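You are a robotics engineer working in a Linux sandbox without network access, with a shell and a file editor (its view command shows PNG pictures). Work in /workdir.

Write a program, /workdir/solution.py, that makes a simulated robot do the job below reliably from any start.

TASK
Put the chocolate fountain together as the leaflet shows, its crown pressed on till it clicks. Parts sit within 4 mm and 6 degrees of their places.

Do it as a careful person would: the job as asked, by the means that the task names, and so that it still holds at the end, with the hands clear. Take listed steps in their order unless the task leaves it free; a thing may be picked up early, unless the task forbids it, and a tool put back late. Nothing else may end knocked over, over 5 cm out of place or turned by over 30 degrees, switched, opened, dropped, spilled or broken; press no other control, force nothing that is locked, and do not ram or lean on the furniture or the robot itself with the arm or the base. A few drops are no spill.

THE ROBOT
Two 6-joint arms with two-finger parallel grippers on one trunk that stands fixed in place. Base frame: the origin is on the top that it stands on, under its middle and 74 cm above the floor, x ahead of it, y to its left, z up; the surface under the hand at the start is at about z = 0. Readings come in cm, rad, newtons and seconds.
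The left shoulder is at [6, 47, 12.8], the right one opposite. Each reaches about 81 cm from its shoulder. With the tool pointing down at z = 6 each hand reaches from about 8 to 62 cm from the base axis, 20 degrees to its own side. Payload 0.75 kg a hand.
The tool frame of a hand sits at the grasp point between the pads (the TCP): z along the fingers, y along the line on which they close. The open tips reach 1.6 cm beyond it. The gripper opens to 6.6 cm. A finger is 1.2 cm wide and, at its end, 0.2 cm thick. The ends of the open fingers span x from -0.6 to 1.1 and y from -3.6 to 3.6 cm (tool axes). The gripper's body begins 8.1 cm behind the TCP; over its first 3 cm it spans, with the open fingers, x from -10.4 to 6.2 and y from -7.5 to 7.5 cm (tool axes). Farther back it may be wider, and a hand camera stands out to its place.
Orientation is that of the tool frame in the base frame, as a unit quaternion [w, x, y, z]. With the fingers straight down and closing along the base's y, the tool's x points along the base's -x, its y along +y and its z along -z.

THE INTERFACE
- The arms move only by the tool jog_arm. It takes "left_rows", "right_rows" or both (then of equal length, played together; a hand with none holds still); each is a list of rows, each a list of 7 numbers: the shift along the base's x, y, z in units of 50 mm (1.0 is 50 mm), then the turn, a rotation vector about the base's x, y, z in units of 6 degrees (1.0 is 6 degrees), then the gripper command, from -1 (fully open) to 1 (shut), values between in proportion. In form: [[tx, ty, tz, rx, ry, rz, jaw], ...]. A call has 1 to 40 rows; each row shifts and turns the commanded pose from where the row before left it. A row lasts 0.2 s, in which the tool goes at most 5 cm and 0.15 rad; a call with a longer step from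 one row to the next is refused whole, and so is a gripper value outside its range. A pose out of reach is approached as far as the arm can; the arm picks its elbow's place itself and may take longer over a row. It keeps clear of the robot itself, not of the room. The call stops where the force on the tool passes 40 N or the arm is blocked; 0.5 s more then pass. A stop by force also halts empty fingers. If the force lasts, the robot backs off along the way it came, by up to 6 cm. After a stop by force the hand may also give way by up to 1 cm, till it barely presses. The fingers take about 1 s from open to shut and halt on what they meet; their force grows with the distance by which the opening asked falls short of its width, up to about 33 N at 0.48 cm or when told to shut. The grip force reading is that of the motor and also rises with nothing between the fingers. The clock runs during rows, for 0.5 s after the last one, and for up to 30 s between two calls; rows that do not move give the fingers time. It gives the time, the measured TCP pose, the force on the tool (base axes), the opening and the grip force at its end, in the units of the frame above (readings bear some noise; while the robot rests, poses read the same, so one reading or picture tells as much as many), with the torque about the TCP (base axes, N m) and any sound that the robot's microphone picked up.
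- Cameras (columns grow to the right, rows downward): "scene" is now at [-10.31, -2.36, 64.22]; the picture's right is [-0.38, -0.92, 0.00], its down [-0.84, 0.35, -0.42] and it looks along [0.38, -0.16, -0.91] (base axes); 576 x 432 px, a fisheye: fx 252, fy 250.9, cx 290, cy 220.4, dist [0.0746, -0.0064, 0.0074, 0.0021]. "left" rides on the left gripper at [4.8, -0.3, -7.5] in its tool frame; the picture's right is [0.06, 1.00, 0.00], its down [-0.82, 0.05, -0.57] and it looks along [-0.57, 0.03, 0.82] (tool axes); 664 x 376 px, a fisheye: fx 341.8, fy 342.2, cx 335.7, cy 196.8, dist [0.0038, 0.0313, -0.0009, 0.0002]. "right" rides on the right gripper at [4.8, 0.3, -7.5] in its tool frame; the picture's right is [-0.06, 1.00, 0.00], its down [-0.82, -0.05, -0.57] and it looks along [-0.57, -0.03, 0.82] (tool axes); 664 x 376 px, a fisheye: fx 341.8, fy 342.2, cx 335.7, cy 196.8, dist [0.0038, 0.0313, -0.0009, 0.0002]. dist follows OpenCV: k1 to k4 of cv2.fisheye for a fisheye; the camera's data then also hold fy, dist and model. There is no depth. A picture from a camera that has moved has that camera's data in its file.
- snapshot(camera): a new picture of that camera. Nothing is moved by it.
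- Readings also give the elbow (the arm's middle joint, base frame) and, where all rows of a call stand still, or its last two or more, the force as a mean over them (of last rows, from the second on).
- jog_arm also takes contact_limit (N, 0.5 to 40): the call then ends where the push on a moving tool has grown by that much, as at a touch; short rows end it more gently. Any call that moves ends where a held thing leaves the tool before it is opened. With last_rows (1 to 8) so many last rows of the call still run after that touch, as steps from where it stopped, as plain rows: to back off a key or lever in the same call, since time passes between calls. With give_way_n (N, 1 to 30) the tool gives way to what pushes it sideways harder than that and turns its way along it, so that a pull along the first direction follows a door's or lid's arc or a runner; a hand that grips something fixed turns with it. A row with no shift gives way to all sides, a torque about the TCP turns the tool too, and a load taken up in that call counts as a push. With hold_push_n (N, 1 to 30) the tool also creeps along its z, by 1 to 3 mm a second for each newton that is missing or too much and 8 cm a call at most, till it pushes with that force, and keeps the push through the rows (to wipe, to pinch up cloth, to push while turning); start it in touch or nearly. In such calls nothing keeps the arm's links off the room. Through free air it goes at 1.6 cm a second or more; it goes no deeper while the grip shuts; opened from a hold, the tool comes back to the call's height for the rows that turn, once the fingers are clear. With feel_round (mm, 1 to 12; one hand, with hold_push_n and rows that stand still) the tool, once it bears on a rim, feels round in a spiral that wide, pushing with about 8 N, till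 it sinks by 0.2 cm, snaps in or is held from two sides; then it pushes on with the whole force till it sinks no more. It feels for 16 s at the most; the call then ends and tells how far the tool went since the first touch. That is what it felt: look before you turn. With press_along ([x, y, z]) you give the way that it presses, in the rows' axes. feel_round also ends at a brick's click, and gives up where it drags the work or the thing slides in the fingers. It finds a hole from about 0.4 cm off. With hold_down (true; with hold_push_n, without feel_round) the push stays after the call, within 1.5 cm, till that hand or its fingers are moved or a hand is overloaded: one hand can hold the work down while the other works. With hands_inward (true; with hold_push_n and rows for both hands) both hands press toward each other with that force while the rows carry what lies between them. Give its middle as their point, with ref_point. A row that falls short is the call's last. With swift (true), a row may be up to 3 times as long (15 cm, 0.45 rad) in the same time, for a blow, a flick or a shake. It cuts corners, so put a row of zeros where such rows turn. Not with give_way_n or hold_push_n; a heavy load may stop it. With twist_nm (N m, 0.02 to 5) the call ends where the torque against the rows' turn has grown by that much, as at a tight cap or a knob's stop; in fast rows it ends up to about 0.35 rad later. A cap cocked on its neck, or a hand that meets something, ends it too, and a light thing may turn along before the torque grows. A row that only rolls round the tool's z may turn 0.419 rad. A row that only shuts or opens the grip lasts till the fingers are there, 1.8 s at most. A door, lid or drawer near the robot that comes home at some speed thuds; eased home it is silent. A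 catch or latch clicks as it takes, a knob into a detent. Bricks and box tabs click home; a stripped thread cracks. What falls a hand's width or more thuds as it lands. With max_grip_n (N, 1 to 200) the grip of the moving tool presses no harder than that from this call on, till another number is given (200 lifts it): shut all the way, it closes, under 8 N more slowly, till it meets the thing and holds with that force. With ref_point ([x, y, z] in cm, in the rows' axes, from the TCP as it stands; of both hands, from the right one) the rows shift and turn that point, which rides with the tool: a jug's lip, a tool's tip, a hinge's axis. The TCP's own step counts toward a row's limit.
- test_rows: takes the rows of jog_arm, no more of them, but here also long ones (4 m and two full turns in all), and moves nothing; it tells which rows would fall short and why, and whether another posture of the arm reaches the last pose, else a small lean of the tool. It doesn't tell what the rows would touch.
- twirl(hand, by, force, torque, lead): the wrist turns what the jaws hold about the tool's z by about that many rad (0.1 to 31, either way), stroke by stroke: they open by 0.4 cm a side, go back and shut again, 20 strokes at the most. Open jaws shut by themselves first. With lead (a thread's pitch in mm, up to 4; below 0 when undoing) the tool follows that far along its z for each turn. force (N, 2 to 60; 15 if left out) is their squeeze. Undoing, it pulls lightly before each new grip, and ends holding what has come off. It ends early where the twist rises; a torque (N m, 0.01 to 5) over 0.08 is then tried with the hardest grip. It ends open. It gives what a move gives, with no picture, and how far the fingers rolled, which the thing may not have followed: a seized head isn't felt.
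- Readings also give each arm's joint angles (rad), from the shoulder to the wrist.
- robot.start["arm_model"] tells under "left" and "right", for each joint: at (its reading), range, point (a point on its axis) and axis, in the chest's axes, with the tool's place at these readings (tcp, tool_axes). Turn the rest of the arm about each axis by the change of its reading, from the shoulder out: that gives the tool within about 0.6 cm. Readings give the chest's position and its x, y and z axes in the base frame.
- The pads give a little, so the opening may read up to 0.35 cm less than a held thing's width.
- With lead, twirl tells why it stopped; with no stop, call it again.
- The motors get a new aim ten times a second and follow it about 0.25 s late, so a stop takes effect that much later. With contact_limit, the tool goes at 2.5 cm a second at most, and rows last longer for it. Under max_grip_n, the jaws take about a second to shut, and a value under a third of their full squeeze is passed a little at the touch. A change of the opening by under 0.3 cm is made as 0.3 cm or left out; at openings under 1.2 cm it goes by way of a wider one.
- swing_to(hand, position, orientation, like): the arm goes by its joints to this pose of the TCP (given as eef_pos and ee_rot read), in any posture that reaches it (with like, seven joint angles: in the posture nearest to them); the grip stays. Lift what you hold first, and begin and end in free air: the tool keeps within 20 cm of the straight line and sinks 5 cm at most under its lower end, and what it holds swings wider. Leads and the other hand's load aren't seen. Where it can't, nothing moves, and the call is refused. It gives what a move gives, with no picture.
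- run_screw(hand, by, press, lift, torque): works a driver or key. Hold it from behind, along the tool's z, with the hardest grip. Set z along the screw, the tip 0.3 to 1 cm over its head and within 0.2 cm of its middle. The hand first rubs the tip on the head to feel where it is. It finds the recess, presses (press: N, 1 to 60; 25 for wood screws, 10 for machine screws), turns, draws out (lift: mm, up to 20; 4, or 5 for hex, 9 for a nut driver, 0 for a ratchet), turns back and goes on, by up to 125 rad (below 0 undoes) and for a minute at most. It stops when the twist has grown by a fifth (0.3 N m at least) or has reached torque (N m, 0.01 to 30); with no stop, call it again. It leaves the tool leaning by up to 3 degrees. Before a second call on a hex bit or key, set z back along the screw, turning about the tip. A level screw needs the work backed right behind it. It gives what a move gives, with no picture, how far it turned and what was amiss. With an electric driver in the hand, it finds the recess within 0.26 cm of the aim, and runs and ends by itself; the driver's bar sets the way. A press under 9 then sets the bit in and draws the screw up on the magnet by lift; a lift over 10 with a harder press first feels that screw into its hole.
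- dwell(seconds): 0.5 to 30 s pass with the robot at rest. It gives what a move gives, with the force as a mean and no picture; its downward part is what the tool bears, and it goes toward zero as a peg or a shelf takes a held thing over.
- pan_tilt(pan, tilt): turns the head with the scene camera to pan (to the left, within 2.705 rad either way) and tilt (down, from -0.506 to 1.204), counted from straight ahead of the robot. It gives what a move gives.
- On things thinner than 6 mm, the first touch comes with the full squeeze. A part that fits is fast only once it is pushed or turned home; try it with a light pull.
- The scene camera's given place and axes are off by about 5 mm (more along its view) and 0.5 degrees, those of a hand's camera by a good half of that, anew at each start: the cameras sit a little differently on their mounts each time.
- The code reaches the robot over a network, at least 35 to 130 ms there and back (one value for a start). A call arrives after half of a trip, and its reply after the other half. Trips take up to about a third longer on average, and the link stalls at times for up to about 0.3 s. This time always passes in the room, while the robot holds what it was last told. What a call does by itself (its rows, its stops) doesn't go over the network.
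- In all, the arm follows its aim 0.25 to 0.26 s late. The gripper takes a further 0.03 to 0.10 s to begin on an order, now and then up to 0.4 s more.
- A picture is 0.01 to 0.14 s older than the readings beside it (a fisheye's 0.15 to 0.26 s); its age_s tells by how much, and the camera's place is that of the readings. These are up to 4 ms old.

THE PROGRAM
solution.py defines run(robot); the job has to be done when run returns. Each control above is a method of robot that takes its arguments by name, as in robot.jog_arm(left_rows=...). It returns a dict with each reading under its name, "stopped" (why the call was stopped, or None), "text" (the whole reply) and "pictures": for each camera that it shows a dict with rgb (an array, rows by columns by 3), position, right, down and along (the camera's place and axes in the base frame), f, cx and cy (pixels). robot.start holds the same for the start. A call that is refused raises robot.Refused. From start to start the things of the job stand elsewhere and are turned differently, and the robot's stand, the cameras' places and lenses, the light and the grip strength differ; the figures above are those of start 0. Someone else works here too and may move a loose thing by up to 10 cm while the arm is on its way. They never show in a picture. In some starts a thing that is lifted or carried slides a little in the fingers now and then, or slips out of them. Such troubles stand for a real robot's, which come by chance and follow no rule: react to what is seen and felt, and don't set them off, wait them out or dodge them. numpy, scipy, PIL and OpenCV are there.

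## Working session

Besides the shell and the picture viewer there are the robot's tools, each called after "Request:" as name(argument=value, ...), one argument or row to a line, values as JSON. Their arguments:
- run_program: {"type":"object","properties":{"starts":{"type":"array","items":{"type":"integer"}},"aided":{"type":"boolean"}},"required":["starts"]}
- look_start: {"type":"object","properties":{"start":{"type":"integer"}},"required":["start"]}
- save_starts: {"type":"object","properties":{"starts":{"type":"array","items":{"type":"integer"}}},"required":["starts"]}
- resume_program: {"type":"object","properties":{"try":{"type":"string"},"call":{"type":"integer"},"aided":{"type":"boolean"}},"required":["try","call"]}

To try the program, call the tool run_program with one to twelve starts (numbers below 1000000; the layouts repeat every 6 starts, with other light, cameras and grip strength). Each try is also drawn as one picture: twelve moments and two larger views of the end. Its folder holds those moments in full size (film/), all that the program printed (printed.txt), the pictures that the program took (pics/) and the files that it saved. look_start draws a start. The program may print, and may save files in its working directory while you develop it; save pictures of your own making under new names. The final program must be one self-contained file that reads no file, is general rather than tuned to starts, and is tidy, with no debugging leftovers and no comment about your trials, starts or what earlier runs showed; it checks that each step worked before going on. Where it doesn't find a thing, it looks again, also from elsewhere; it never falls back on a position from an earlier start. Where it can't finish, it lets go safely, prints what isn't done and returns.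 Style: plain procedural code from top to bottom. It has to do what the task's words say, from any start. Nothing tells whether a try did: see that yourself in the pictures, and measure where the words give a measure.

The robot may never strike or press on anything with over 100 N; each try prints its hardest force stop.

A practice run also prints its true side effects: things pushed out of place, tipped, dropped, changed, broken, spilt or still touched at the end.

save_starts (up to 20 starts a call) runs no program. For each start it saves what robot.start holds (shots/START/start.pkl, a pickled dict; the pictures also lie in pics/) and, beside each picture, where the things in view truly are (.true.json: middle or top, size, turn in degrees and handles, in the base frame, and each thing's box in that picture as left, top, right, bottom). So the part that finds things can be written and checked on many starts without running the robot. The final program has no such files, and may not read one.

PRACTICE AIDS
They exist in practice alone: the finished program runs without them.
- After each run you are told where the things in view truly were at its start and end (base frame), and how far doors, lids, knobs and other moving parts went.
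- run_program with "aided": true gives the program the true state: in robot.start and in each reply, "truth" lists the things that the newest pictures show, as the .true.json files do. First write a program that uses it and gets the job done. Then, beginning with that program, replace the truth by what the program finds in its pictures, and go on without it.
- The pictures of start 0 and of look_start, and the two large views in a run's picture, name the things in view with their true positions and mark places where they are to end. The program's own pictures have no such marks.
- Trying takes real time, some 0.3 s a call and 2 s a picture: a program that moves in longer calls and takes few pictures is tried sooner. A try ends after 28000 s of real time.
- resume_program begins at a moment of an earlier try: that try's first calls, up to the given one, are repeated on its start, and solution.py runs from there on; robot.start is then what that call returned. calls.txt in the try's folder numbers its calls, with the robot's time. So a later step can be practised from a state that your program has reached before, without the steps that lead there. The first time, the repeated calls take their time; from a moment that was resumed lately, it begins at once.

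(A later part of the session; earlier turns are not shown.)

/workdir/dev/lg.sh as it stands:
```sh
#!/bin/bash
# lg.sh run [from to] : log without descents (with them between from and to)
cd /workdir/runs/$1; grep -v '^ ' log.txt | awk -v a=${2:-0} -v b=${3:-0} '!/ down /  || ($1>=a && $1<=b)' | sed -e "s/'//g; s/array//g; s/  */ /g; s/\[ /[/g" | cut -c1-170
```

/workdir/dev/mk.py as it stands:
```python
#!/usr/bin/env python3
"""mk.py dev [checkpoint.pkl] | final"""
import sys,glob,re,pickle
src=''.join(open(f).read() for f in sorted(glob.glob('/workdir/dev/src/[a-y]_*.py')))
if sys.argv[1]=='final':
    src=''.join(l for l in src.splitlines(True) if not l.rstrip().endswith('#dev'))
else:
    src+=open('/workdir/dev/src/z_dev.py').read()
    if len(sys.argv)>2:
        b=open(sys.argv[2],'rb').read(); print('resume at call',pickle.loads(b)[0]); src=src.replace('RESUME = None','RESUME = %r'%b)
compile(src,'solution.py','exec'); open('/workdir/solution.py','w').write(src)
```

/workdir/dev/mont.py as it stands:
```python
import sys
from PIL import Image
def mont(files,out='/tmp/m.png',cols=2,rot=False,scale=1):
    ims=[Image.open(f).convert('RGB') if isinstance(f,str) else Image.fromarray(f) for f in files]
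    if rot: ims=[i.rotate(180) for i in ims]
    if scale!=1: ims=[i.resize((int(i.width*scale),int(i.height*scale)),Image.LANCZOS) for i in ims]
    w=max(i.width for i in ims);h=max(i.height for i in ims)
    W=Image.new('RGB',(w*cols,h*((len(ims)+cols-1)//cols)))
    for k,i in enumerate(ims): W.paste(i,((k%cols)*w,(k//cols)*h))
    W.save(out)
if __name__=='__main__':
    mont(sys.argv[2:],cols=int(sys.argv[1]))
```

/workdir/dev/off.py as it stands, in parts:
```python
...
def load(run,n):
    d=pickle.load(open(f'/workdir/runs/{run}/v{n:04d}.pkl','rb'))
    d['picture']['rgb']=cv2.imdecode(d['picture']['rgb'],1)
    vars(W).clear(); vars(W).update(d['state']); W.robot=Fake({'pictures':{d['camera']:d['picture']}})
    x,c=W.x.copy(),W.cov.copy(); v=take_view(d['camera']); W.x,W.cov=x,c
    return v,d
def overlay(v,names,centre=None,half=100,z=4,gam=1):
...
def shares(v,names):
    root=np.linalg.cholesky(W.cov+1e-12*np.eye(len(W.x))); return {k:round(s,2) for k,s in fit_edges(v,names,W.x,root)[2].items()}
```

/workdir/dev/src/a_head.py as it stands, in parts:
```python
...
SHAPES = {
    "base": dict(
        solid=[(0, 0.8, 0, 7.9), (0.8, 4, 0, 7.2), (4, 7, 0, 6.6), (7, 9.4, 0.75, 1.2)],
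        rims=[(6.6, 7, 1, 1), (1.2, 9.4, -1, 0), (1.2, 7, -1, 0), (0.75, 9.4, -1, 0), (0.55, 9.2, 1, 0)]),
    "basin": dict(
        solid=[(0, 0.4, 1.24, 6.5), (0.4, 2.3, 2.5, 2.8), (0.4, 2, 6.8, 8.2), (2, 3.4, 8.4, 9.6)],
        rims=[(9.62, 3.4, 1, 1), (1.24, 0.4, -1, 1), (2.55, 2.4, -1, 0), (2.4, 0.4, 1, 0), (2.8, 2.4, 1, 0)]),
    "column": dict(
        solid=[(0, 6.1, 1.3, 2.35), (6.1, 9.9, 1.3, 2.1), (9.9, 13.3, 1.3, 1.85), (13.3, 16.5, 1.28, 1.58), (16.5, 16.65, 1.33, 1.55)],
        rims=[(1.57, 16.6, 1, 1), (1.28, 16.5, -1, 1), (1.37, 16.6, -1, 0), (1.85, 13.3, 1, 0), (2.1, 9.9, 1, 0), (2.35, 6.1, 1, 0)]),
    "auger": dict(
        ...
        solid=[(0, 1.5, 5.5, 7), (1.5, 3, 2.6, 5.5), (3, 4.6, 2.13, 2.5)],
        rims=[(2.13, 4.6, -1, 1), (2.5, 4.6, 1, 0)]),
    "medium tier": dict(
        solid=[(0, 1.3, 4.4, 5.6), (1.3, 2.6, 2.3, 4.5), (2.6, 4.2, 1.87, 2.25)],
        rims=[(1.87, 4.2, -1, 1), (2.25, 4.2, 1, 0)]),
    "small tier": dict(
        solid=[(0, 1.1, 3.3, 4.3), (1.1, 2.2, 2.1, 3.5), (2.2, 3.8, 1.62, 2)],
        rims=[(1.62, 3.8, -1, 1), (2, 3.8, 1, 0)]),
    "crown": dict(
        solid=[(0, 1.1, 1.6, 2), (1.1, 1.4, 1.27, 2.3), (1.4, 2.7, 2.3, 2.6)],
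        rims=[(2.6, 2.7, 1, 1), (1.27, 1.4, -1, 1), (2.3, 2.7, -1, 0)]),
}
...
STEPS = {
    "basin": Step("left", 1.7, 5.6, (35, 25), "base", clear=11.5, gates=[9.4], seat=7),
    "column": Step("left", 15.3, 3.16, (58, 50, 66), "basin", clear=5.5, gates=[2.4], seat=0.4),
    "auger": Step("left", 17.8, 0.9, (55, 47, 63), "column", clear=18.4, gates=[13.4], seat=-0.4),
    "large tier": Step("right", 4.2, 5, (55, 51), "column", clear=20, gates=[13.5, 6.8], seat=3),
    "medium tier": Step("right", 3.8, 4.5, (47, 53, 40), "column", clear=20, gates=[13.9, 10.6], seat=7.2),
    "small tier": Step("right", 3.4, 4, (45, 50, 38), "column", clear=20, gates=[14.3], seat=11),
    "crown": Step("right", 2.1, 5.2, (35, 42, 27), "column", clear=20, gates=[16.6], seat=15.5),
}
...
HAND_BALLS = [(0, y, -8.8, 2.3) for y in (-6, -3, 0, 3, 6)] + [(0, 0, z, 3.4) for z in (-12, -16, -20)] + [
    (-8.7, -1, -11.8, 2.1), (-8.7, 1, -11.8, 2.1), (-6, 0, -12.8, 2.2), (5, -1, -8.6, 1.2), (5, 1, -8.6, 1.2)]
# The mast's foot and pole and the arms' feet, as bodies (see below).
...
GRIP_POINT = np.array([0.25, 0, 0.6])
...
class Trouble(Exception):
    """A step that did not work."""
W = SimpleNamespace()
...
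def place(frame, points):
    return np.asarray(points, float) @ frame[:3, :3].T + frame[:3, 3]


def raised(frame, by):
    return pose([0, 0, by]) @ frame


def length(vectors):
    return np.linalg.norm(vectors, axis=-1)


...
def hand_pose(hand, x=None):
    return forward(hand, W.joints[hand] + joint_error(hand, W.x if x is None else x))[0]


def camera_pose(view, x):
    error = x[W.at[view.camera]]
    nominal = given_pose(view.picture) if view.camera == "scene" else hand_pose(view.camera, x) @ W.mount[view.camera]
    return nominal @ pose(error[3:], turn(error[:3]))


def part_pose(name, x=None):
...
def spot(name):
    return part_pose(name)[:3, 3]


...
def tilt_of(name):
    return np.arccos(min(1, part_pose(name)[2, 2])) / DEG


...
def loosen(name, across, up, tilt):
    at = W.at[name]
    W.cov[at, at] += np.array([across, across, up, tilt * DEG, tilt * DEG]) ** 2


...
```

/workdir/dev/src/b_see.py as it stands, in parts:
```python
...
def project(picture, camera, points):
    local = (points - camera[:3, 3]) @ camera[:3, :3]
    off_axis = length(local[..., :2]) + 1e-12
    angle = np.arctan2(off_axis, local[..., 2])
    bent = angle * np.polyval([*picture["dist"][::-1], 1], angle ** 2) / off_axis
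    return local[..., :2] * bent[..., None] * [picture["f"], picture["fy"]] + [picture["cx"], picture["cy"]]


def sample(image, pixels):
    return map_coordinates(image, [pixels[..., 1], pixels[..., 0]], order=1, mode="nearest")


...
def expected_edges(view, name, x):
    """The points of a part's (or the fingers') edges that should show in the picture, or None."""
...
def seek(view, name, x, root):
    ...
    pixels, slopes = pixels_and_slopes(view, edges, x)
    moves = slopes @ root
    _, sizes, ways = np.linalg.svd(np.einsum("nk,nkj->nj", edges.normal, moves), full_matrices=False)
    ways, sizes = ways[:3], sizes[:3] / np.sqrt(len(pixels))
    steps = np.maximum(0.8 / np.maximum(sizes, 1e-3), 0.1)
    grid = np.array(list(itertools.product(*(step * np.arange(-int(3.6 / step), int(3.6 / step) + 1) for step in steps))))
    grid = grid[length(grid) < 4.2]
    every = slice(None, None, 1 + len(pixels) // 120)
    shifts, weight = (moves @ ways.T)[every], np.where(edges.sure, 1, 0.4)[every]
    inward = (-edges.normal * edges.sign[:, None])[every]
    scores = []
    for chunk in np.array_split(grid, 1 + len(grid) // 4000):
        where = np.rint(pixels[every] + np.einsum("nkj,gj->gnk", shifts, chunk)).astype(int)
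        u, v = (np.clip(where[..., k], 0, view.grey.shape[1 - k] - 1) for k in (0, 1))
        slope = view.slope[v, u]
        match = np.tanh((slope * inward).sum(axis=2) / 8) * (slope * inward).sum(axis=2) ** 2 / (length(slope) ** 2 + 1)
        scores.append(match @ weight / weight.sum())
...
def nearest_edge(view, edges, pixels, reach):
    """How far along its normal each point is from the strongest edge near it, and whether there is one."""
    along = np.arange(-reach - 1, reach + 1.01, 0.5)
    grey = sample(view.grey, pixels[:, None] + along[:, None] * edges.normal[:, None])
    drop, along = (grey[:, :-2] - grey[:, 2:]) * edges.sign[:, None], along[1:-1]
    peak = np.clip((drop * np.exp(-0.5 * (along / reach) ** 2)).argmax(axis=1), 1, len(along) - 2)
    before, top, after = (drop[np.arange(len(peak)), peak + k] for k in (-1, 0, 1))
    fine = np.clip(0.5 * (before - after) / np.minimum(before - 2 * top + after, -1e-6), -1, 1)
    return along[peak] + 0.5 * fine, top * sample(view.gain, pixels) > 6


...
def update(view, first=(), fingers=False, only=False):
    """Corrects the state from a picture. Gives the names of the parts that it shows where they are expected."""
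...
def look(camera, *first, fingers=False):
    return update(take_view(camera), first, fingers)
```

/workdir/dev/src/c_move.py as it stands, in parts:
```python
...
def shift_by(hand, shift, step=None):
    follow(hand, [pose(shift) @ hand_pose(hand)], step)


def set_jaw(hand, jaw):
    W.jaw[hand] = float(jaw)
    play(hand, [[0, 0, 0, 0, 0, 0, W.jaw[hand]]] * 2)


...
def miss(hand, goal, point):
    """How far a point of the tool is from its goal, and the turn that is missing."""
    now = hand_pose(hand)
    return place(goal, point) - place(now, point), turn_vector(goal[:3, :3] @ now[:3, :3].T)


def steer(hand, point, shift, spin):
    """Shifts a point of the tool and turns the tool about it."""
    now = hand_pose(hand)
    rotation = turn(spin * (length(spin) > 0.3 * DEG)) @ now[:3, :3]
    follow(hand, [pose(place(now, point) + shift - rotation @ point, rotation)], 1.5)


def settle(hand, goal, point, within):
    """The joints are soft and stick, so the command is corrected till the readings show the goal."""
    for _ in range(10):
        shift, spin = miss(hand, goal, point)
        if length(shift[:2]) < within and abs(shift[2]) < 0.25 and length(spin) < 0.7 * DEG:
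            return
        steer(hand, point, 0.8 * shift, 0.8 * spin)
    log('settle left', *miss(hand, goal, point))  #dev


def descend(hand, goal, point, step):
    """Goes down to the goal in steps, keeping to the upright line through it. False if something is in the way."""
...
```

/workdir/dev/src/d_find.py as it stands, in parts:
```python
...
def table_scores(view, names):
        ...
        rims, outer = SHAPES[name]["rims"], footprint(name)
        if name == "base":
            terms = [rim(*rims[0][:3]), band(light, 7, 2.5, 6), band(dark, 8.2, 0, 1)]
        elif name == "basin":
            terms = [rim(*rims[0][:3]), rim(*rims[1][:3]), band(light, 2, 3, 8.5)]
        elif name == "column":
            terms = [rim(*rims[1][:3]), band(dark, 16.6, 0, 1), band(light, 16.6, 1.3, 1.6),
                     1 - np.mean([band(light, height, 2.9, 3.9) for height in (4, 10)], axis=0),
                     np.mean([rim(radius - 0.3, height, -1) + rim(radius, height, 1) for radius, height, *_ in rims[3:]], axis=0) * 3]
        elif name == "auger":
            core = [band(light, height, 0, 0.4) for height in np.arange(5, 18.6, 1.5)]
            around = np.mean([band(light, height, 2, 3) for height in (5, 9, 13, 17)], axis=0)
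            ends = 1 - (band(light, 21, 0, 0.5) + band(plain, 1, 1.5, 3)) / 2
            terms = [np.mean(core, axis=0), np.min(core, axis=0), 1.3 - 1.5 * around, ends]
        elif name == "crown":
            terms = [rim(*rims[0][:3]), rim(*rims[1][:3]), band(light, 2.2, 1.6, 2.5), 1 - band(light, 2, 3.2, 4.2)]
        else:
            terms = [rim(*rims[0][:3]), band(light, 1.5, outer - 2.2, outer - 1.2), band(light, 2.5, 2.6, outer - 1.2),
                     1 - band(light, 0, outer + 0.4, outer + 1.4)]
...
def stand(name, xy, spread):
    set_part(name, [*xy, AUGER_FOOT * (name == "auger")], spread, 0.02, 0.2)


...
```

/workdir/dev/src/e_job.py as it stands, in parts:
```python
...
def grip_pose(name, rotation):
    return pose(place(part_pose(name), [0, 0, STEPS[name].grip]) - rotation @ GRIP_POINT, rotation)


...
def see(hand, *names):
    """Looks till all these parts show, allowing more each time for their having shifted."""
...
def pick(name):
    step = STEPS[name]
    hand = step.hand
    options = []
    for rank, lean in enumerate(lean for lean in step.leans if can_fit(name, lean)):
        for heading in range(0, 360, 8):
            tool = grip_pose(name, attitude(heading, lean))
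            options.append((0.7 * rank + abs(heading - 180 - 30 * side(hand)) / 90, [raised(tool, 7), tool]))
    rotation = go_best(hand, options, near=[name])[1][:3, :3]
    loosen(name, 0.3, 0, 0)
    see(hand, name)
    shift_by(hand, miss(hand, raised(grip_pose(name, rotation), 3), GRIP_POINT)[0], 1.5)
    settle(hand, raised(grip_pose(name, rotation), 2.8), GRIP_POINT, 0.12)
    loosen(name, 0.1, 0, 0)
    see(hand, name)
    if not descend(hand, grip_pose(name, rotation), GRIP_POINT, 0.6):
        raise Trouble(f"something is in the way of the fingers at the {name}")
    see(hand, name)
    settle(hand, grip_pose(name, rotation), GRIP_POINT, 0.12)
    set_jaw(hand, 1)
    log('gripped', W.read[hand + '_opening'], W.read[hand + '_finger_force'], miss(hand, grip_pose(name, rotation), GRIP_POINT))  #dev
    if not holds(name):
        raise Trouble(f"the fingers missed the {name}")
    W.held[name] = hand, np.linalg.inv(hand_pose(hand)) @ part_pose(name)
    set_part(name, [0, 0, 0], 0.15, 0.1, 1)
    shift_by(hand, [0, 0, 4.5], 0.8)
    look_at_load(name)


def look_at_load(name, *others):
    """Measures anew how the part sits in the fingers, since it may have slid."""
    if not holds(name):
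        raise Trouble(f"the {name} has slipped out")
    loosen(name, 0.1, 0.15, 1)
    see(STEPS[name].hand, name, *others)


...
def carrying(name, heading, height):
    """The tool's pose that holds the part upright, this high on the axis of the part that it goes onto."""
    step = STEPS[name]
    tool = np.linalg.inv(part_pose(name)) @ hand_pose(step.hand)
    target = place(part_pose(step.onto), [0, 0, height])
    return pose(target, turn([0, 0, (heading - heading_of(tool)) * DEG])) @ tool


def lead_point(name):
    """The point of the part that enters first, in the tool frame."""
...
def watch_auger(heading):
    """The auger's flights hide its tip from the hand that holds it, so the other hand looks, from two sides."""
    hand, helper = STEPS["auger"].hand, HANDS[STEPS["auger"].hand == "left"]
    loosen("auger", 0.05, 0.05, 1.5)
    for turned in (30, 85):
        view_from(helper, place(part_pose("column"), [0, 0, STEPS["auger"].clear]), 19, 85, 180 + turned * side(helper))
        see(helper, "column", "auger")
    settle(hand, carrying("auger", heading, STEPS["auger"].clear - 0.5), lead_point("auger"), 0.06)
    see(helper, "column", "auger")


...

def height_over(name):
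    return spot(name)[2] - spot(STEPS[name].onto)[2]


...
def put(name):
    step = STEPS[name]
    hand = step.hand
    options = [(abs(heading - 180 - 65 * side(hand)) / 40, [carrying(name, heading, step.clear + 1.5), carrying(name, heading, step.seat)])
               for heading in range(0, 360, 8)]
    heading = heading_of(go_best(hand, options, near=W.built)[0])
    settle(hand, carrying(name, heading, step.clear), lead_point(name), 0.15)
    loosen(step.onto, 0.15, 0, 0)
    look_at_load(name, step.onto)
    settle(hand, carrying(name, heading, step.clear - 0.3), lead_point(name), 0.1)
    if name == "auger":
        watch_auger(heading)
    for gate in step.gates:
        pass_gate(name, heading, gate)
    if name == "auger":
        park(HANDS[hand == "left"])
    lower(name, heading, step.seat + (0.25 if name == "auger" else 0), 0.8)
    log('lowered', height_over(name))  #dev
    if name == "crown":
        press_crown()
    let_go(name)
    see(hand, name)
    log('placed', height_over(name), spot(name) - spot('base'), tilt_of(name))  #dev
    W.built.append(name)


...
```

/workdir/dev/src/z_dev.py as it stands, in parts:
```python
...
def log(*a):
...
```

```bash
cd /workdir/dev; ./lg.sh 015_start1 | grep -vE 'found|look scene|settle left' | tail -n +11
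```

```text
19 look right [base, basin, mediu] base d=[-0.6 -0.16 0.01] tilt 0.2/0 
20 go right [20.58 -34.25 12.34] heading 144 lean 55 room 2.9 slack 0.51 keys 2 top 20 way room 3.7
22 look right [large, small, crown] large d=[-0.5 -0.08 -0. ] tilt 0.1/0 
26 look right [large, crown] large d=[-0.49 -0.09 -0.01] tilt 0.2/0 
39 PROBE large tier open, top 4.6 grip z 3.98 steps 8 [-1.5, 0.4, 25.0] 6.59
41 look right [large] large d=[-0.51 -0.1 -0.02] tilt 0.3/0 
47 PROBE large tier narrow grip z 4.09 steps 4 [2.6, -6.3, 27.4] 5.51
51 gripped 4.9
52 look right [large] large d=[-0.49 -0.14 -0.03] tilt 0.3/0 
54 look right [large, crown] large d=[-0.42 -0.16 -0.09] tilt 0.7/1 
54 in hand [-0.07 0.06 -0. 0. 0. ] [0.1, 0.3, -3.5]
63 go right [0.42 -18.91 12.02] heading 152 lean 47 room 3.7 slack 0.06 keys 2 top 12 way room 4.3
65 look right [mediu] mediu d=[-0.64 -0.13 -0. ] tilt 0.1/0 
72 look right [mediu] mediu d=[-0.67 -0.14 0. ] tilt 0.1/0 
85 PROBE medium tier open, top 4.2 grip z 3.62 steps 8 [-2.9, -2.2, 20.1] 6.59
87 look right [mediu] mediu d=[-0.64 -0.07 0. ] tilt 0.1/0 
92 PROBE medium tier narrow grip z 3.85 steps 3 [1.9, -5.5, 18.8] 4.97
100 gripped 4.43
101 look right [mediu] mediu d=[-0.73 0.02 0.08] tilt 0.5/0 
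103 look right [mediu] mediu d=[-0.66 -0.05 0.16] tilt 0.9/1 
103 in hand [-0.4 0.09 0.06 0. 0.01] [0.0, -0.4, -3.6]
119 go right [1.94 -31.33 11.64] heading 208 lean 45 room 3.5 slack 0.09 keys 2 top 12 way room 3.6
121 look right [small] small d=[-0.56 -0.11 -0. ] tilt 0.1/0 
126 look right [small] small d=[-0.57 -0.1 -0. ] tilt 0.1/0 
140 PROBE small tier open, top 3.8 grip z 2.86 steps 9 [5.5, -0.3, 34.9] 6.59
142 look right [small] small d=[-0.61 -0.02 -0. ] tilt 0.1/0 
147 PROBE small tier narrow grip z 3.33 steps 3 [-0.8, -2.6, 28.4] 4.57
155 gripped 3.85
156 look right [small] small d=[-0.62 0.01 0.02] tilt 0.6/0 
158 look right [small] small d=[-0.53 -0.09 0.04] tilt 1.2/1 
158 in hand [0.06 0.04 0.02 0. 0.01] [1.1, -0.2, -3.1]
167 go right [17.04 -17.39 10.65] heading 152 lean 35 room 4.7 slack 0.45 keys 2 top 11 way room 4.9
169 look right [crown, base, small] crown d=[-0.6 -0.08 -0.05] tilt 0.1/0 
172 look right [crown] crown d=[-0.61 -0.08 -0.06] tilt 0.1/0 
188 PROBE crown open, top 2.7 grip z 1.23 steps 11 [0.9, -6.8, 24.0] 6.59
190 look right [crown] crown d=[-0.61 -0.08 -0.06] tilt 0.1/0 
193 gripped 5.08
194 look right [crown] crown d=[-0.7 -0.08 -0.07] tilt 0.5/1 
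196 look right [crown] crown d=[-0.64 -0.11 -0.06] tilt 0.3/0 
196 in hand [0.12 0.1 0.1 0. -0. ] [0.6, -0.4, -3.2]
208 go right [10. -24. 7.8] heading 180 lean 35 room 1.6 slack 0.33 keys 2 top 8 way room 3.5
221 PROBE table lean 35 grip z 1.23 steps 8 [4.9, -2.0, 34.1] 6.59
224 go right [22. -8. 7.8] heading 150 lean 52 room 1.1 slack 0.49 keys 2 top 8 way room 3.4
233 PROBE table lean 52 grip z 2.19 steps 4 [-7.7, -8.2, 16.8] 6.59
236 go right [24. -50. 33.] heading 180 lean 0 room 20.5 slack 0.23 keys 2 top 33 way room 3.5
238 go left [14.45 0.67 30.95] heading 225 lean 30 room 10.4 slack 0.11 keys 2 top 33 way room 10.4
240 look left [finge, base, basin, colum, crown] base d=[-0.79 -0.12 0.01] tilt 0.2/0 
241 go left [18.45 8.82 22.15] heading 250 lean 55 room 5.0 slack 0.42 keys 2 top 30 way room 5.0
243 look left [finge, base, basin, colum, mediu, crown] base d=[-0.57 -0.15 0.01] tilt 0.2/0 
244 go left [24.14 13.41 24.22] heading 180 lean 20 room 8.2 slack 0.32 keys 2 top 24 way room 4.4
246 look left [colum, base, basin, crown] colum d=[-0.61 -0.07 -0. ] tilt 0.1/0 
247 go left [8.8 25.25 22.91] heading 200 lean 45 room 8.4 slack 0.46 keys 2 top 25 way room 6.7
249 look left [basin, base, mediu] basin d=[-0.52 -0.08 0.01] tilt 0.2/0 
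250 go left [11.84 0.76 20.39] heading 205 lean 20 room 7.1 slack 0.02 keys 2 top 23 way room 7.1
252 look left [base, basin, crown] base d=[-0.42 -0.13 0.01] tilt 0.2/0 
253 go left [6.68 25.2 10.36] heading 208 lean 35 room 4.6 slack 0.29 keys 2 top 20 way room 6.8
255 look left [basin] basin d=[-0.29 0.01 0.01] tilt 0.2/0 
259 look left [basin] basin d=[-0.28 -0.03 0.01] tilt 0.2/0 
272 PROBE basin open, top 2.4 grip z 1.61 steps 8 [2.5, 12.1, 36.6] 6.59
274 look left [basin] basin d=[-0.19 -0.03 0. ] tilt 0.2/0 
277 gripped 5.51
278 look left [basin] basin d=[-0.22 -0.09 0.01] tilt 0.3/0 
280 look left [basin] basin d=[-0.18 -0.02 0. ] tilt 0.7/1 
280 in hand [-0.02 0.03 0.02 -0. -0. ] [-0.5, -0.2, -6.9]
294 go left [24. 50. 33.] heading 180 lean 0 room 21.4 slack 0.22 keys 2 top 33 way room 4.0
295 end t=305
```

```bash
cd /workdir/dev; ./lg.sh 015_start1 92 100 | grep -E '^(9[2-9]|100) '; cat > t5.py <<'EOF'
exec(open('off.py').read())
ims=[]
for n,name in ((52,'large tier'),(87,'medium tier'),(101,'medium tier'),(158,'small tier'),(194,'crown'),(196,'crown')):
    v,d=load('015_start1',n); s=update(v,d['first']); rel=np.linalg.inv(hand_pose('right'))@part_pose(name)
    print(n,s,shares(v,[name]), tilt_of(name), place(rel,[0,0,SHAPES[name]['solid'][-1][1]]), hand_pose('right')[:3,3])
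    ims.append(overlay(v,[name],place(part_pose(name),[0,0,SHAPES[name]['solid'][-1][1]-1]),150,1.8,.7))
mont(ims,cols=3)
EOF
python3 t5.py
```

```text
92 PROBE medium tier narrow grip z 3.85 steps 3 [1.9, -5.5, 18.8] 4.97
93 down [-0.1 0.37 -0.05] [0.46 0.57 -0.12] owed 0.00 F [0.0, 0.6, -3.4]
100 gripped 4.43
52 ['large tier'] {'large tier': np.float64(0.98)} 0.33161782207365526 [ 0.34 -0.01  0.65] [ 20.61 -34.27   4.67]
87 ['medium tier'] {'medium tier': np.float64(0.98)} 0.10005501118991628 [0.8  0.38 0.66] [  0.49 -19.39   4.11]
101 ['medium tier'] {'medium tier': np.float64(0.98)} 0.48686091522863467 [ 0.55 -0.01  0.74] [  0.2  -18.91   4.38]
158 ['small tier'] {'small tier': np.float64(1.0)} 1.1708113124839317 [ 0.16 -0.01  0.44] [  1.77 -31.66   7.72]
194 ['crown'] {'crown': np.float64(0.96)} 0.5175035728676517 [ 0.53 -0.01  0.05] [ 17.01 -17.19   2.52]
196 ['crown'] {'crown': np.float64(0.96)} 0.3143311934326219 [ 0.53 -0.01  0.04] [ 16.97 -17.21   6.41]
```

View /tmp/m.png

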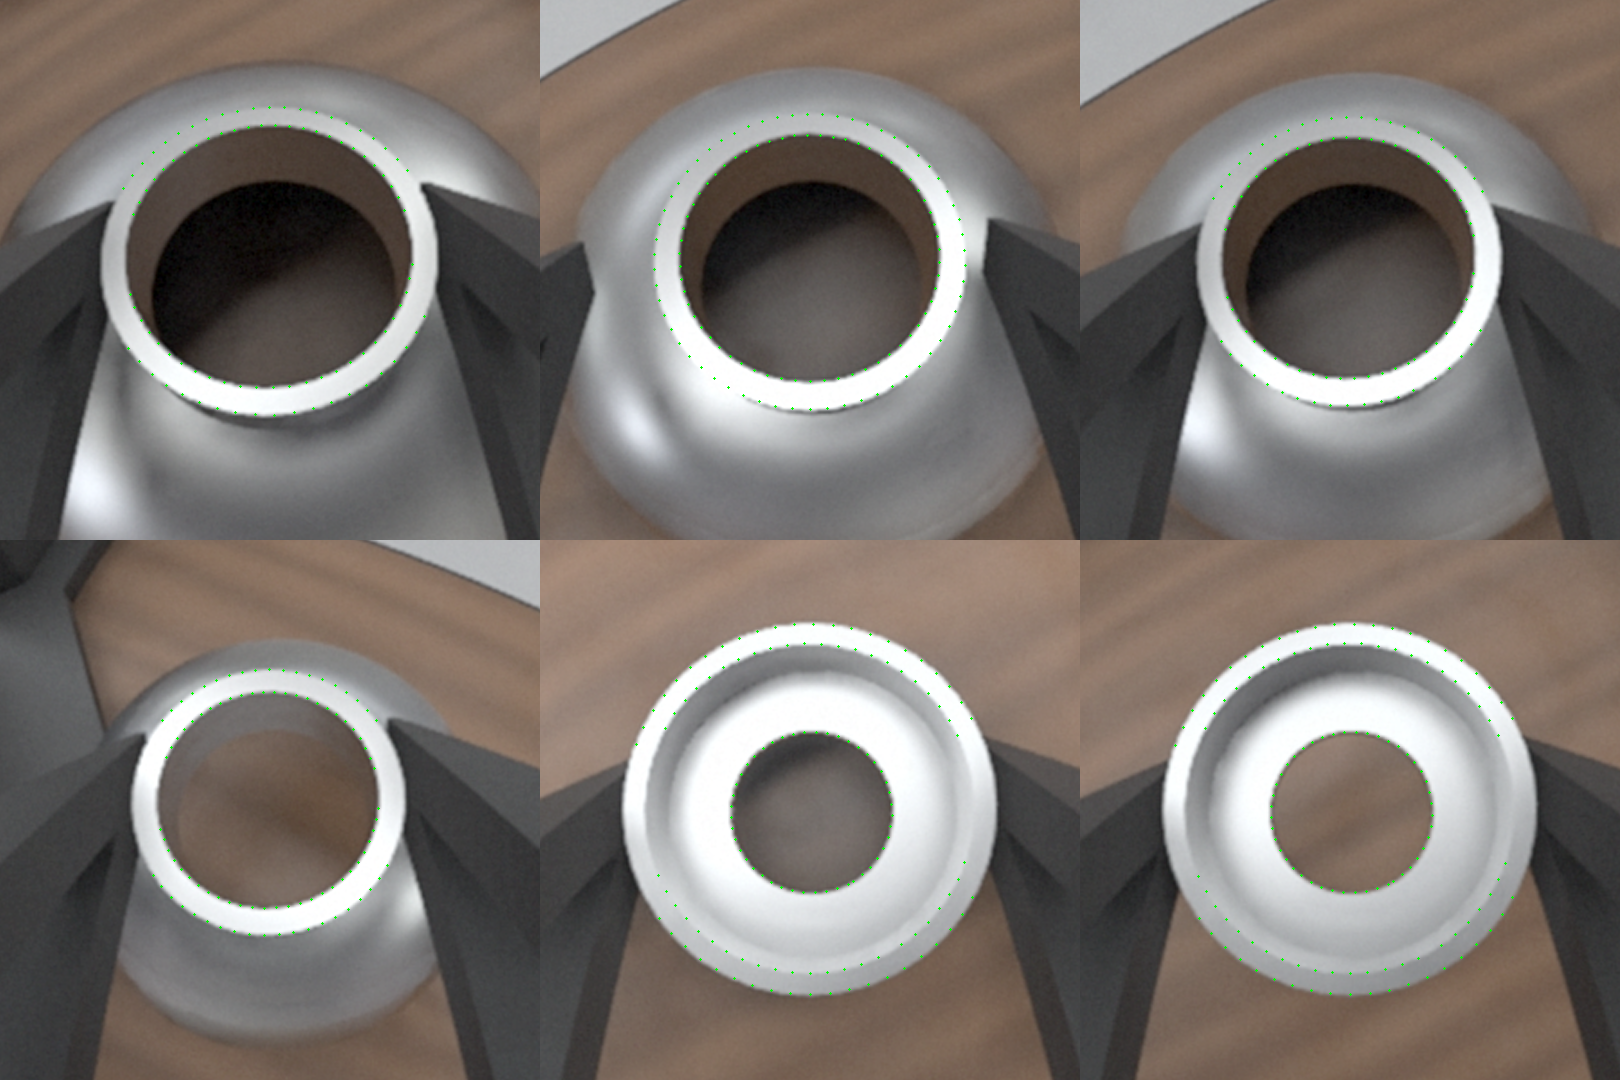

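```bash
cd /workdir/dev; python3 - <<'EOF'
b=open('src/b_see.py').read()
b=b.replace('''    drop, along = (grey[:, :-2] - grey[:, 2:]) * edges.sign[:, None], along[1:-1]
''','''    drop, along = grey[:, :-2] - grey[:, 2:], along[1:-1]
    drop = np.where(edges.sign[:, None] == 0, np.abs(drop), drop * edges.sign[:, None])
''')
b=b.replace("np.where(edges.sure, 1, 0.4)[every]","np.where(edges.sure, 1, 0.4 * np.abs(edges.sign) + 0.01)[every]")
open('src/b_see.py','w').write(b)
EOF
cat > t6.py <<'EOF'
exec(open('off.py').read())
import os
def scan(name,views,rs,zs,sign):
    keep=SHAPES[name]['rims']; tot=np.zeros((len(rs),len(zs))); 
    for v,st in views:
        vars(W).clear(); vars(W).update(st)
        SHAPES[name]['rims']=[(np.mean(rs),np.mean(zs),sign,1)]; e=expected_edges(v,name,W.x); SHAPES[name]['rims']=keep
        if e is None: continue
        u=e.points[:,:2]/np.mean(rs); C=camera_pose(v,W.x); F=part_pose(name)
        for i,r in enumerate(rs):
            for j,z in enumerate(zs):
                p=project(v.picture,C,place(F,np.c_[u*r,np.full(len(u),z)])); d=sample(v.grey,p-.6*e.normal)-sample(v.grey,p+.6*e.normal)
                tot[i,j]+=np.tanh((abs(d) if sign==0 else d*sign)/40).mean()
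    i,j=np.unravel_index(tot.argmax(),tot.shape); return round(rs[i],3),round(zs[j],3),round(tot.max()/len(views),2)
def views(name,runs):
    out=[]
    for run in runs:
        for f in sorted(glob.glob(f'/workdir/runs/{run}/v*.pkl')):
            d=pickle.load(open(f,'rb'))
            if d['camera']=='scene' or tuple(d['first'][:1])!=(name,) or name in d['state']['held'] or name in d['state']['built']: continue
            v,d=load(run,int(f[-8:-4]))
            if spot(name)[2]>1: continue
            stand(name,spot(name)[:2],.1)
            if name in update(v,[name]): out.append((v,dict(vars(W))))
    return out
A=np.arange
for name in ['large tier','medium tier','small tier','crown','basin','column']:
    V=views(name,['015_start1','011_start0','008_start0']); print(name,len(V))
    for r,z,s,_ in SHAPES[name]['rims']: print('  ',(r,z,s),scan(name,V,r+A(-.1,.101,.01),z+A(-.2,.21,.05),s), scan(name,V,r+A(-.1,.101,.01),[z],s))
    if 'tier' in name:
        r,z=SHAPES[name]['rims'][0][:2]; print('   lower',scan(name,V,r+A(-.1,.21,.02),z+A(-2.2,-1.1,.05),0),scan(name,V,[r],z+A(-2.2,-1.1,.025),0))
EOF
python3 t6.py
```

```text
large tier 5
   (2.13, 4.6, -1) (np.float64(2.12), np.float64(4.6), np.float64(0.99)) (np.float64(2.12), 4.6, np.float64(0.99))
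   (2.5, 4.6, 1) (np.float64(2.49), np.float64(4.6), np.float64(0.59)) (np.float64(2.49), 4.6, np.float64(0.59))
   lower (np.float64(2.29), np.float64(2.5), np.float64(0.6)) (2.13, np.float64(2.85), np.float64(0.6))
medium tier 5
   (1.87, 4.2, -1) (np.float64(1.88), np.float64(4.2), np.float64(0.98)) (np.float64(1.88), 4.2, np.float64(0.98))
   (2.25, 4.2, 1) (np.float64(2.26), np.float64(4.2), np.float64(0.56)) (np.float64(2.26), 4.2, np.float64(0.56))
   lower (np.float64(2.07), np.float64(3.05), np.float64(0.61)) (1.87, np.float64(2.575), np.float64(0.54))
small tier 3
   (1.62, 3.8, -1) (np.float64(1.62), np.float64(3.8), np.float64(1.0)) (np.float64(1.62), 3.8, np.float64(1.0))
   (2, 3.8, 1) (np.float64(2.01), np.float64(3.8), np.float64(0.86)) (np.float64(2.01), 3.8, np.float64(0.86))
   lower (np.float64(1.82), np.float64(2.65), np.float64(0.53)) (1.62, np.float64(2.125), np.float64(0.41))
crown 3
   (2.6, 2.7, 1) (np.float64(2.59), np.float64(2.75), np.float64(0.92)) (np.float64(2.61), 2.7, np.float64(0.92))
   (1.27, 1.4, -1) (np.float64(1.27), np.float64(1.45), np.float64(0.97)) (np.float64(1.28), 1.4, np.float64(0.97))
   (2.3, 2.7, -1) (np.float64(2.21), np.float64(2.9), np.float64(0.51)) (np.float64(2.27), 2.7, np.float64(0.5))
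basin 14
   (9.62, 3.4, 1) (np.float64(9.62), np.float64(3.4), np.float64(0.72)) (np.float64(9.62), 3.4, np.float64(0.72))
   (1.24, 0.4, -1) (np.float64(1.24), np.float64(0.45), np.float64(0.93)) (np.float64(1.24), 0.4, np.float64(0.93))
   (2.55, 2.4, -1) (np.float64(2.54), np.float64(2.4), np.float64(0.69)) (np.float64(2.54), 2.4, np.float64(0.69))
   (2.4, 0.4, 1) (np.float64(2.38), np.float64(0.45), np.float64(0.49)) (np.float64(2.39), 0.4, np.float64(0.49))
   (2.8, 2.4, 1) (np.float64(2.84), np.float64(2.6), np.float64(0.01)) (np.float64(2.87), 2.4, np.float64(-0.0))
column 5
   (1.57, 16.6, 1) (np.float64(1.57), np.float64(16.6), np.float64(0.77)) (np.float64(1.57), 16.6, np.float64(0.77))
   (1.28, 16.5, -1) (np.float64(1.31), np.float64(16.5), np.float64(0.87)) (np.float64(1.31), 16.5, np.float64(0.87))
   (1.37, 16.6, -1) (np.float64(1.31), np.float64(16.5), np.float64(0.87)) (np.float64(1.34), 16.6, np.float64(0.78))
   (1.85, 13.3, 1) (np.float64(1.84), np.float64(13.3), np.float64(0.42)) (np.float64(1.84), 13.3, np.float64(0.42))
   (2.1, 9.9, 1) (np.float64(2.08), np.float64(9.9), np.float64(0.38)) (np.float64(2.08), 9.9, np.float64(0.38))
   (2.35, 6.1, 1) (np.float64(2.34), np.float64(6.0), np.float64(0.52)) (np.float64(2.34), 6.1, np.float64(0.52))
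```

```bash
cd /workdir/dev; ./lg.sh 011_start0 110 175 | awk '($1>=110 && $1<=118) || ($1>=163 && $1<=174)'; ./lg.sh 015_start1 54 60 | awk '$1>=54 && $1<=60'
```

```text
110 down [-0. 0.06 -1.24] [0.75 0.38 0.12] owed 0.78 F [-1.5, 0.7, -1.5]
111 down [0.02 -0.04 -0.87] [0.18 0.1 0.4 ] owed 0.59 F [-1.0, 1.5, -1.0]
112 down [-0.03 -0.02 -0.74] [0.11 0.19 0.36] owed 0.67 F [-0.6, -0.2, -0.9]
113 down [-0.07 -0. -0.46] [0.12 0.15 -0.11] owed 0.59 F [-0.1, 0.6, 0.6]
114 down [-0.04 0.01 -0.24] [0.02 0.1 -0.11] owed 0.58 F [0.0, -0.5, -0.1]
115 down [-0.06 0. 0.09] [0.09 0.13 -0.35] owed 0.35 F [-1.0, -0.2, 0.0]
115 down [-0.06 0. -1.51] [0.09 0.13 -0.35] owed 0.00 F [-1.0, -0.2, 0.0]
116 down [-0.03 0. -0.78] [0.07 0.16 -0.47] owed 0.08 F [-0.8, 0.1, 0.6]
117 down [0.06 -0. -0.2 ] [-0.14 0.02 0.14] owed 0.11 F [-0.2, -0.3, -0.7]
118 down [0.05 -0.04 0.02] [-0.16 -0.12 0.15] owed 0.03 F [0.6, 0.7, -0.7]
118 lowered 6.98
163 down [0.01 -0.02 -1.33] [-0.06 -0.16 -0.08] owed 0.00 F [-1.6, 5.1, -3.2]
164 down [-0.09 0.21 -1.39] [0.25 -0.21 -0.4 ] owed 0.35 F [-0.5, 0.4, -1.0]
165 down [-0.22 0.21 -1.24] [0.32 0. -0.38] owed 0.45 F [1.0, -0.8, 0.4]
166 down [-0.1 -0.02 -0.54] [-0.01 -0.09 -0.6 ] owed 0.00 F [2.0, -2.4, 0.1]
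167 down [-0.09 -0.04 -0.42] [0.08 0.02 -0.41] owed 0.18 F [1.4, -1.0, 0.5]
168 down [-0.13 -0.05 -0.17] [0.13 0.24 -0.4 ] owed 0.20 F [0.3, -1.3, 0.0]
169 down [-0.14 -0.03 0.06] [0.09 0.33 -0.61] owed 0.09 F [1.9, -2.3, -0.5]
169 down [-0.14 -0.03 -1.14] [0.09 0.33 -0.61] owed 0.00 F [1.9, -2.3, -0.5]
170 down [-0.04 0.01 -0.64] [0.27 0.26 -0.31] owed 0.30 F [0.7, -0.2, 0.2]
171 down [0.06 0.18 -0.36] [0.67 0.08 -0.25] owed 0.49 F [0.8, -0.8, 3.1]
172 down [0.09 0.21 -0.36] [0.87 0.14 0.07] owed 0.70 F [0.0, -0.7, 2.9]
173 down [0.09 0.22 -0.36] [0.87 0.14 0.07] owed 0.89 F [0.8, -0.2, 4.8]
174 lowered 0.76
54 look right [large, crown] large d=[-0.42 -0.16 -0.09] tilt 0.7/1 
54 in hand [-0.07 0.06 -0. 0. 0. ] [0.1, 0.3, -3.5]
54 down [0. 0. -3.71] [0. 0. 0.] owed 0.00 F [0.1, 0.3, -3.5]
55 down [-0.27 -0.02 -2.9 ] [0.2 0.94 0.21] owed 0.39 F [0.2, -0.2, -0.5]
56 down [-0.05 0.01 -2.54] [0.07 0.6 -0.05] owed 0.27 F [0.9, -0.6, 0.9]
57 down [0.03 0.03 -1.36] [-0.05 -0.13 -0.29] owed 0.25 F [0.6, -0.5, 0.9]
58 down [-0.01 0.01 -0.28] [-0.2 -0.1 -0.23] owed 0.22 F [1.9, -0.8, 0.6]
59 down [-0. -0.01 -0.1 ] [-0.21 -0.1 -0.23] owed 0.23 F [-0.3, -0.4, 1.1]
60 down [0.02 -0. -0.01] [-0.21 -0.1 -0.22] owed 0.25 F [1.6, 0.0, 1.3]
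```

```bash
cd /workdir/dev; python3 - <<'EOF'
b=open('src/b_see.py').read()
b=b.replace('''    drop, along = grey[:, :-2] - grey[:, 2:], along[1:-1]
    drop = np.where(edges.sign[:, None] == 0, np.abs(drop), drop * edges.sign[:, None])
''','''    drop, along = (grey[:, :-2] - grey[:, 2:]) * edges.sign[:, None], along[1:-1]
''')
b=b.replace("np.where(edges.sure, 1, 0.4 * np.abs(edges.sign) + 0.01)[every]","np.where(edges.sure, 1, 0.4)[every]")
open('src/b_see.py','w').write(b)
a=open('src/a_head.py').read()
for x,y in [(", (2.4, 0.4, 1, 0), (2.8, 2.4, 1, 0)]",", (2.39, 0.4, 1, 0)]"),("(2.55, 2.4, -1, 0)","(2.54, 2.4, -1, 0)"),
 ("(1.28, 16.5, -1, 1), (1.37, 16.6, -1, 0), (1.85, 13.3, 1, 0), (2.1, 9.9, 1, 0), (2.35, 6.1, 1, 0)","(1.31, 16.5, -1, 1), (1.84, 13.3, 1, 0), (2.08, 9.9, 1, 0), (2.34, 6.1, 1, 0)"),
 ("(16.5, 16.65, 1.33, 1.55)","(16.5, 16.65, 1.3, 1.55)"),
 ("(2.13, 4.6, -1, 1), (2.5, 4.6, 1, 0)","(2.12, 4.6, -1, 1), (2.49, 4.6, 1, 0)"),("(1.87, 4.2, -1, 1), (2.25, 4.2, 1, 0)","(1.88, 4.2, -1, 1), (2.26, 4.2, 1, 0)"),
 ("(2, 3.8, 1, 0)","(2.01, 3.8, 1, 0)"),("(2.6, 2.7, 1, 1), (1.27, 1.4, -1, 1), (2.3, 2.7, -1, 0)","(2.6, 2.73, 1, 1), (1.275, 1.43, -1, 1), (2.27, 2.73, -1, 0)"),
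 ('"left", 1.7, 5.6','"left", 2.05, 5.6'),('clear=5.5','clear=4.7'),('"left", 17.8,','"left", 18,'),
 ('4.2, 5, (55, 51), "column", clear=20, gates=[13.5, 6.8], seat=3)','4.45, 5, (55, 51), "column", clear=19.5, gates=[13.7, 7.3], seat=3.25)'),
 ('3.8, 4.5, (47, 53, 40), "column", clear=20, gates=[13.9, 10.6], seat=7.2)','4.15, 4.5, (47, 53, 40), "column", clear=19.5, gates=[14, 11], seat=7.35)'),
 ('3.4, 4, (45, 50, 38), "column", clear=20, gates=[14.3], seat=11)','3.65, 4, (45, 50, 38), "column", clear=19.5, gates=[14.5], seat=11.2)'),
 ('clear=20, gates=[16.6]','clear=19, gates=[16.6]'),('clear=18.4, gates','clear=18.4, gates'),
 ("(-8.7, -1, -11.8, 2.1), (-8.7, 1, -11.8, 2.1)","(-8.7, -1, -11.8, 2.5), (-8.7, 1, -11.8, 2.5)")]:
    assert x in a,x; a=a.replace(x,y)
open('src/a_head.py','w').write(a)
d=open('src/d_find.py').read(); d=d.replace("in rims[3:]]","in rims[2:]]"); open('src/d_find.py','w').write(d)
c=open('src/c_move.py').read()
c=c[:c.index('def settle(')]+'''def descend(hand, goal, point, stride, within=9.0):
    """Goes down to the goal in steps, steering a point of the tool along the upright line through it.

    The joints stick and lurch when they reverse, so the hand keeps creeping down while it is brought
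    within that distance of the line. Gives False, with the pressure taken off, if something is in the way."""
    owed, waited, free = 0, 0, W.read[hand + "_contact_force"][2] + 5
    for _ in range(90):
        shift, spin = miss(hand, goal, point)
        log('   down', shift, np.degrees(spin), 'owed %.2f' % owed, 'F', W.read[hand + '_contact_force'])  #dev
        if W.read[hand + "_contact_force"][2] > free + 8 or owed > 2.2:
            break
        drop = np.clip(-0.75 * shift[2], 0.15, stride if owed < 0.8 else 0.3)
        if shift[2] > -0.08:
            if length(shift[:2]) < within or waited > 7:
                return True
            drop, waited = 0.03, waited + 1
        elif owed < 0.8 and length(shift[:2]) + 10 * length(spin) > 0.8 - 0.1 * shift[2]:
            drop = 0.1
        steer(hand, point, [*(0.8 * shift[:2]), -drop], 0.6 * spin)
        moved = miss(hand, goal, point)[0][2] - shift[2]
        owed = max(0, owed + drop - moved)
        if moved > 0.6 * drop and drop > 0.12:
            owed, free = 0.6 * owed, (free + W.read[hand + "_contact_force"][2]) / 2
    shift_by(hand, [0, 0, 0.8 * owed])
    return False


'''
open('src/c_move.py','w').write(c)
e=open('src/e_job.py').read()
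i=e.index('    loosen(name, 0.3, 0, 0)\n    see(hand, name)'); j=e.index('    set_jaw(hand, 1)')
e=e[:i]+'''    for spread, height, stride, within in ((0.4, 2.8, 1.8, 0.25), (0.1, 0, 0.8, 0.15)):
        loosen(name, spread, 0, 0)
        see(hand, name)
        if not descend(hand, raised(grip_pose(name, rotation), height), GRIP_POINT, stride, within):
            raise Trouble(f"something is in the way of the fingers at the {name}")
'''+e[j:]
i=e.index('    settle(hand, carrying("auger"'); j=e.index('def height_over')
e=e[:i]+'''    lower("auger", heading, STEPS["auger"].clear - 1, 0.5, 0.08)
    see(helper, "column", "auger")


def lower(name, heading, height, stride, within=9.0):
    return descend(STEPS[name].hand, carrying(name, heading, height), lead_point(name), stride, within)


def pass_gate(name, heading, gate):
    step = STEPS[name]
    for attempt in range(3):
        if name != "auger" and (attempt or height_over(name) > gate + 2.6):
            if not lower(name, heading, gate + 1.7, 1.2):
                break
            loosen(name, 0.03, 0.03, 0.3)
            loosen(step.onto, 0.03, 0, 0.1)
            look(step.hand, name, step.onto)
        if lower(name, heading, gate + 0.6, 0.8, 0.07) and lower(name, heading, max(gate - 0.8, step.seat + 0.5), 0.4):
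            return
        log('caught', height_over(name))  #dev
        shift_by(step.hand, [0, 0, gate + 3 - height_over(name)], 0.6)
    raise Trouble(f"the {name} doesn't go in")


'''+e[j:]
i=e.index('    settle(hand, carrying(name, heading, step.clear), '); j=e.index('    if name == "auger":\n        watch_auger')
e=e[:i]+'''    lower(name, heading, step.clear, 0.8, 0.2)
    loosen(step.onto, 0.15, 0, 0)
    look_at_load(name, step.onto)
'''+e[j:]
e=e.replace('step.seat + (0.25 if name == "auger" else 0), 0.8)','step.seat + (0.4 if name == "auger" else 0), 1.2)')
open('src/e_job.py','w').write(e)
EOF
./mk.py dev
```

```text
(no output)
```

Request:
run_program(
  starts=[1],
  aided=true,
)

```text
start 1: the program ran to its end; ended at 327 s after 315 calls; force stops 0; side effects: ft auger is still touched; picture: runs/016_start1/film.png
truly, at the start (base frame, cm): fountain base middle [16.6, 3.5, 4.7], turned -78.0 degrees; fountain basin middle [6.6, 25.0, 1.7], turned -89.0 degrees; fountain column middle [30.8, 14.2, 8.3], turned -115.0 degrees; auger middle [32.2, 25.7, 9.8], turned -73.0 degrees; large tier middle [20.6, -33.8, 2.3], turned -75.0 degrees; medium tier middle [0.4, -18.4, 2.1], turned -94.0 degrees; small tier middle [1.9, -31.4, 1.9], turned -95.0 degrees; fountain crown middle [17.1, -17.0, 1.4], turned -57.0 degrees; leaflet middle [50.5, -18.6, 13.3], turned -105.0 degrees; auger holder middle [32.2, 25.7, 1.4], turned -73.0 degrees
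truly, at the end (base frame, cm): fountain base middle [16.6, 3.5, 4.7], turned -78.0 degrees; fountain basin middle [16.6, 3.5, 8.7], turned -41.0 degrees; fountain column middle [14.8, 1.5, 15.9], turned -84.0 degrees; auger middle [16.1, 4.1, 35.1], turned -65.0 degrees; large tier middle [20.6, -33.8, 2.3], turned -75.0 degrees; medium tier middle [0.4, -18.4, 2.1], turned -94.0 degrees; small tier middle [1.9, -31.4, 1.9], turned -95.0 degrees; fountain crown middle [17.1, -17.0, 1.4], turned -57.0 degrees; taper candle middle [19.9, -84.0, 7.0], turned -90.0 degrees
column: the column doesn't go in
column: the column doesn't go in
auger: the column is not where it should be
auger: the column is not where it should be
auger: the column is not where it should be
Traceback (most recent call last):
  File "solution.py", line 1119, in run
    try: _run(Proxy(robot))
         ~~~~^^^^^^^^^^^^^^
  File "solution.py", line 1058, in run
    fit(name)
    ~~~^^^^^^
  File "solution.py", line 1035, in fit
    raise Trouble(f"the {name} could not be fitted")
<run_path>.Trouble: the auger could not be fitted
```

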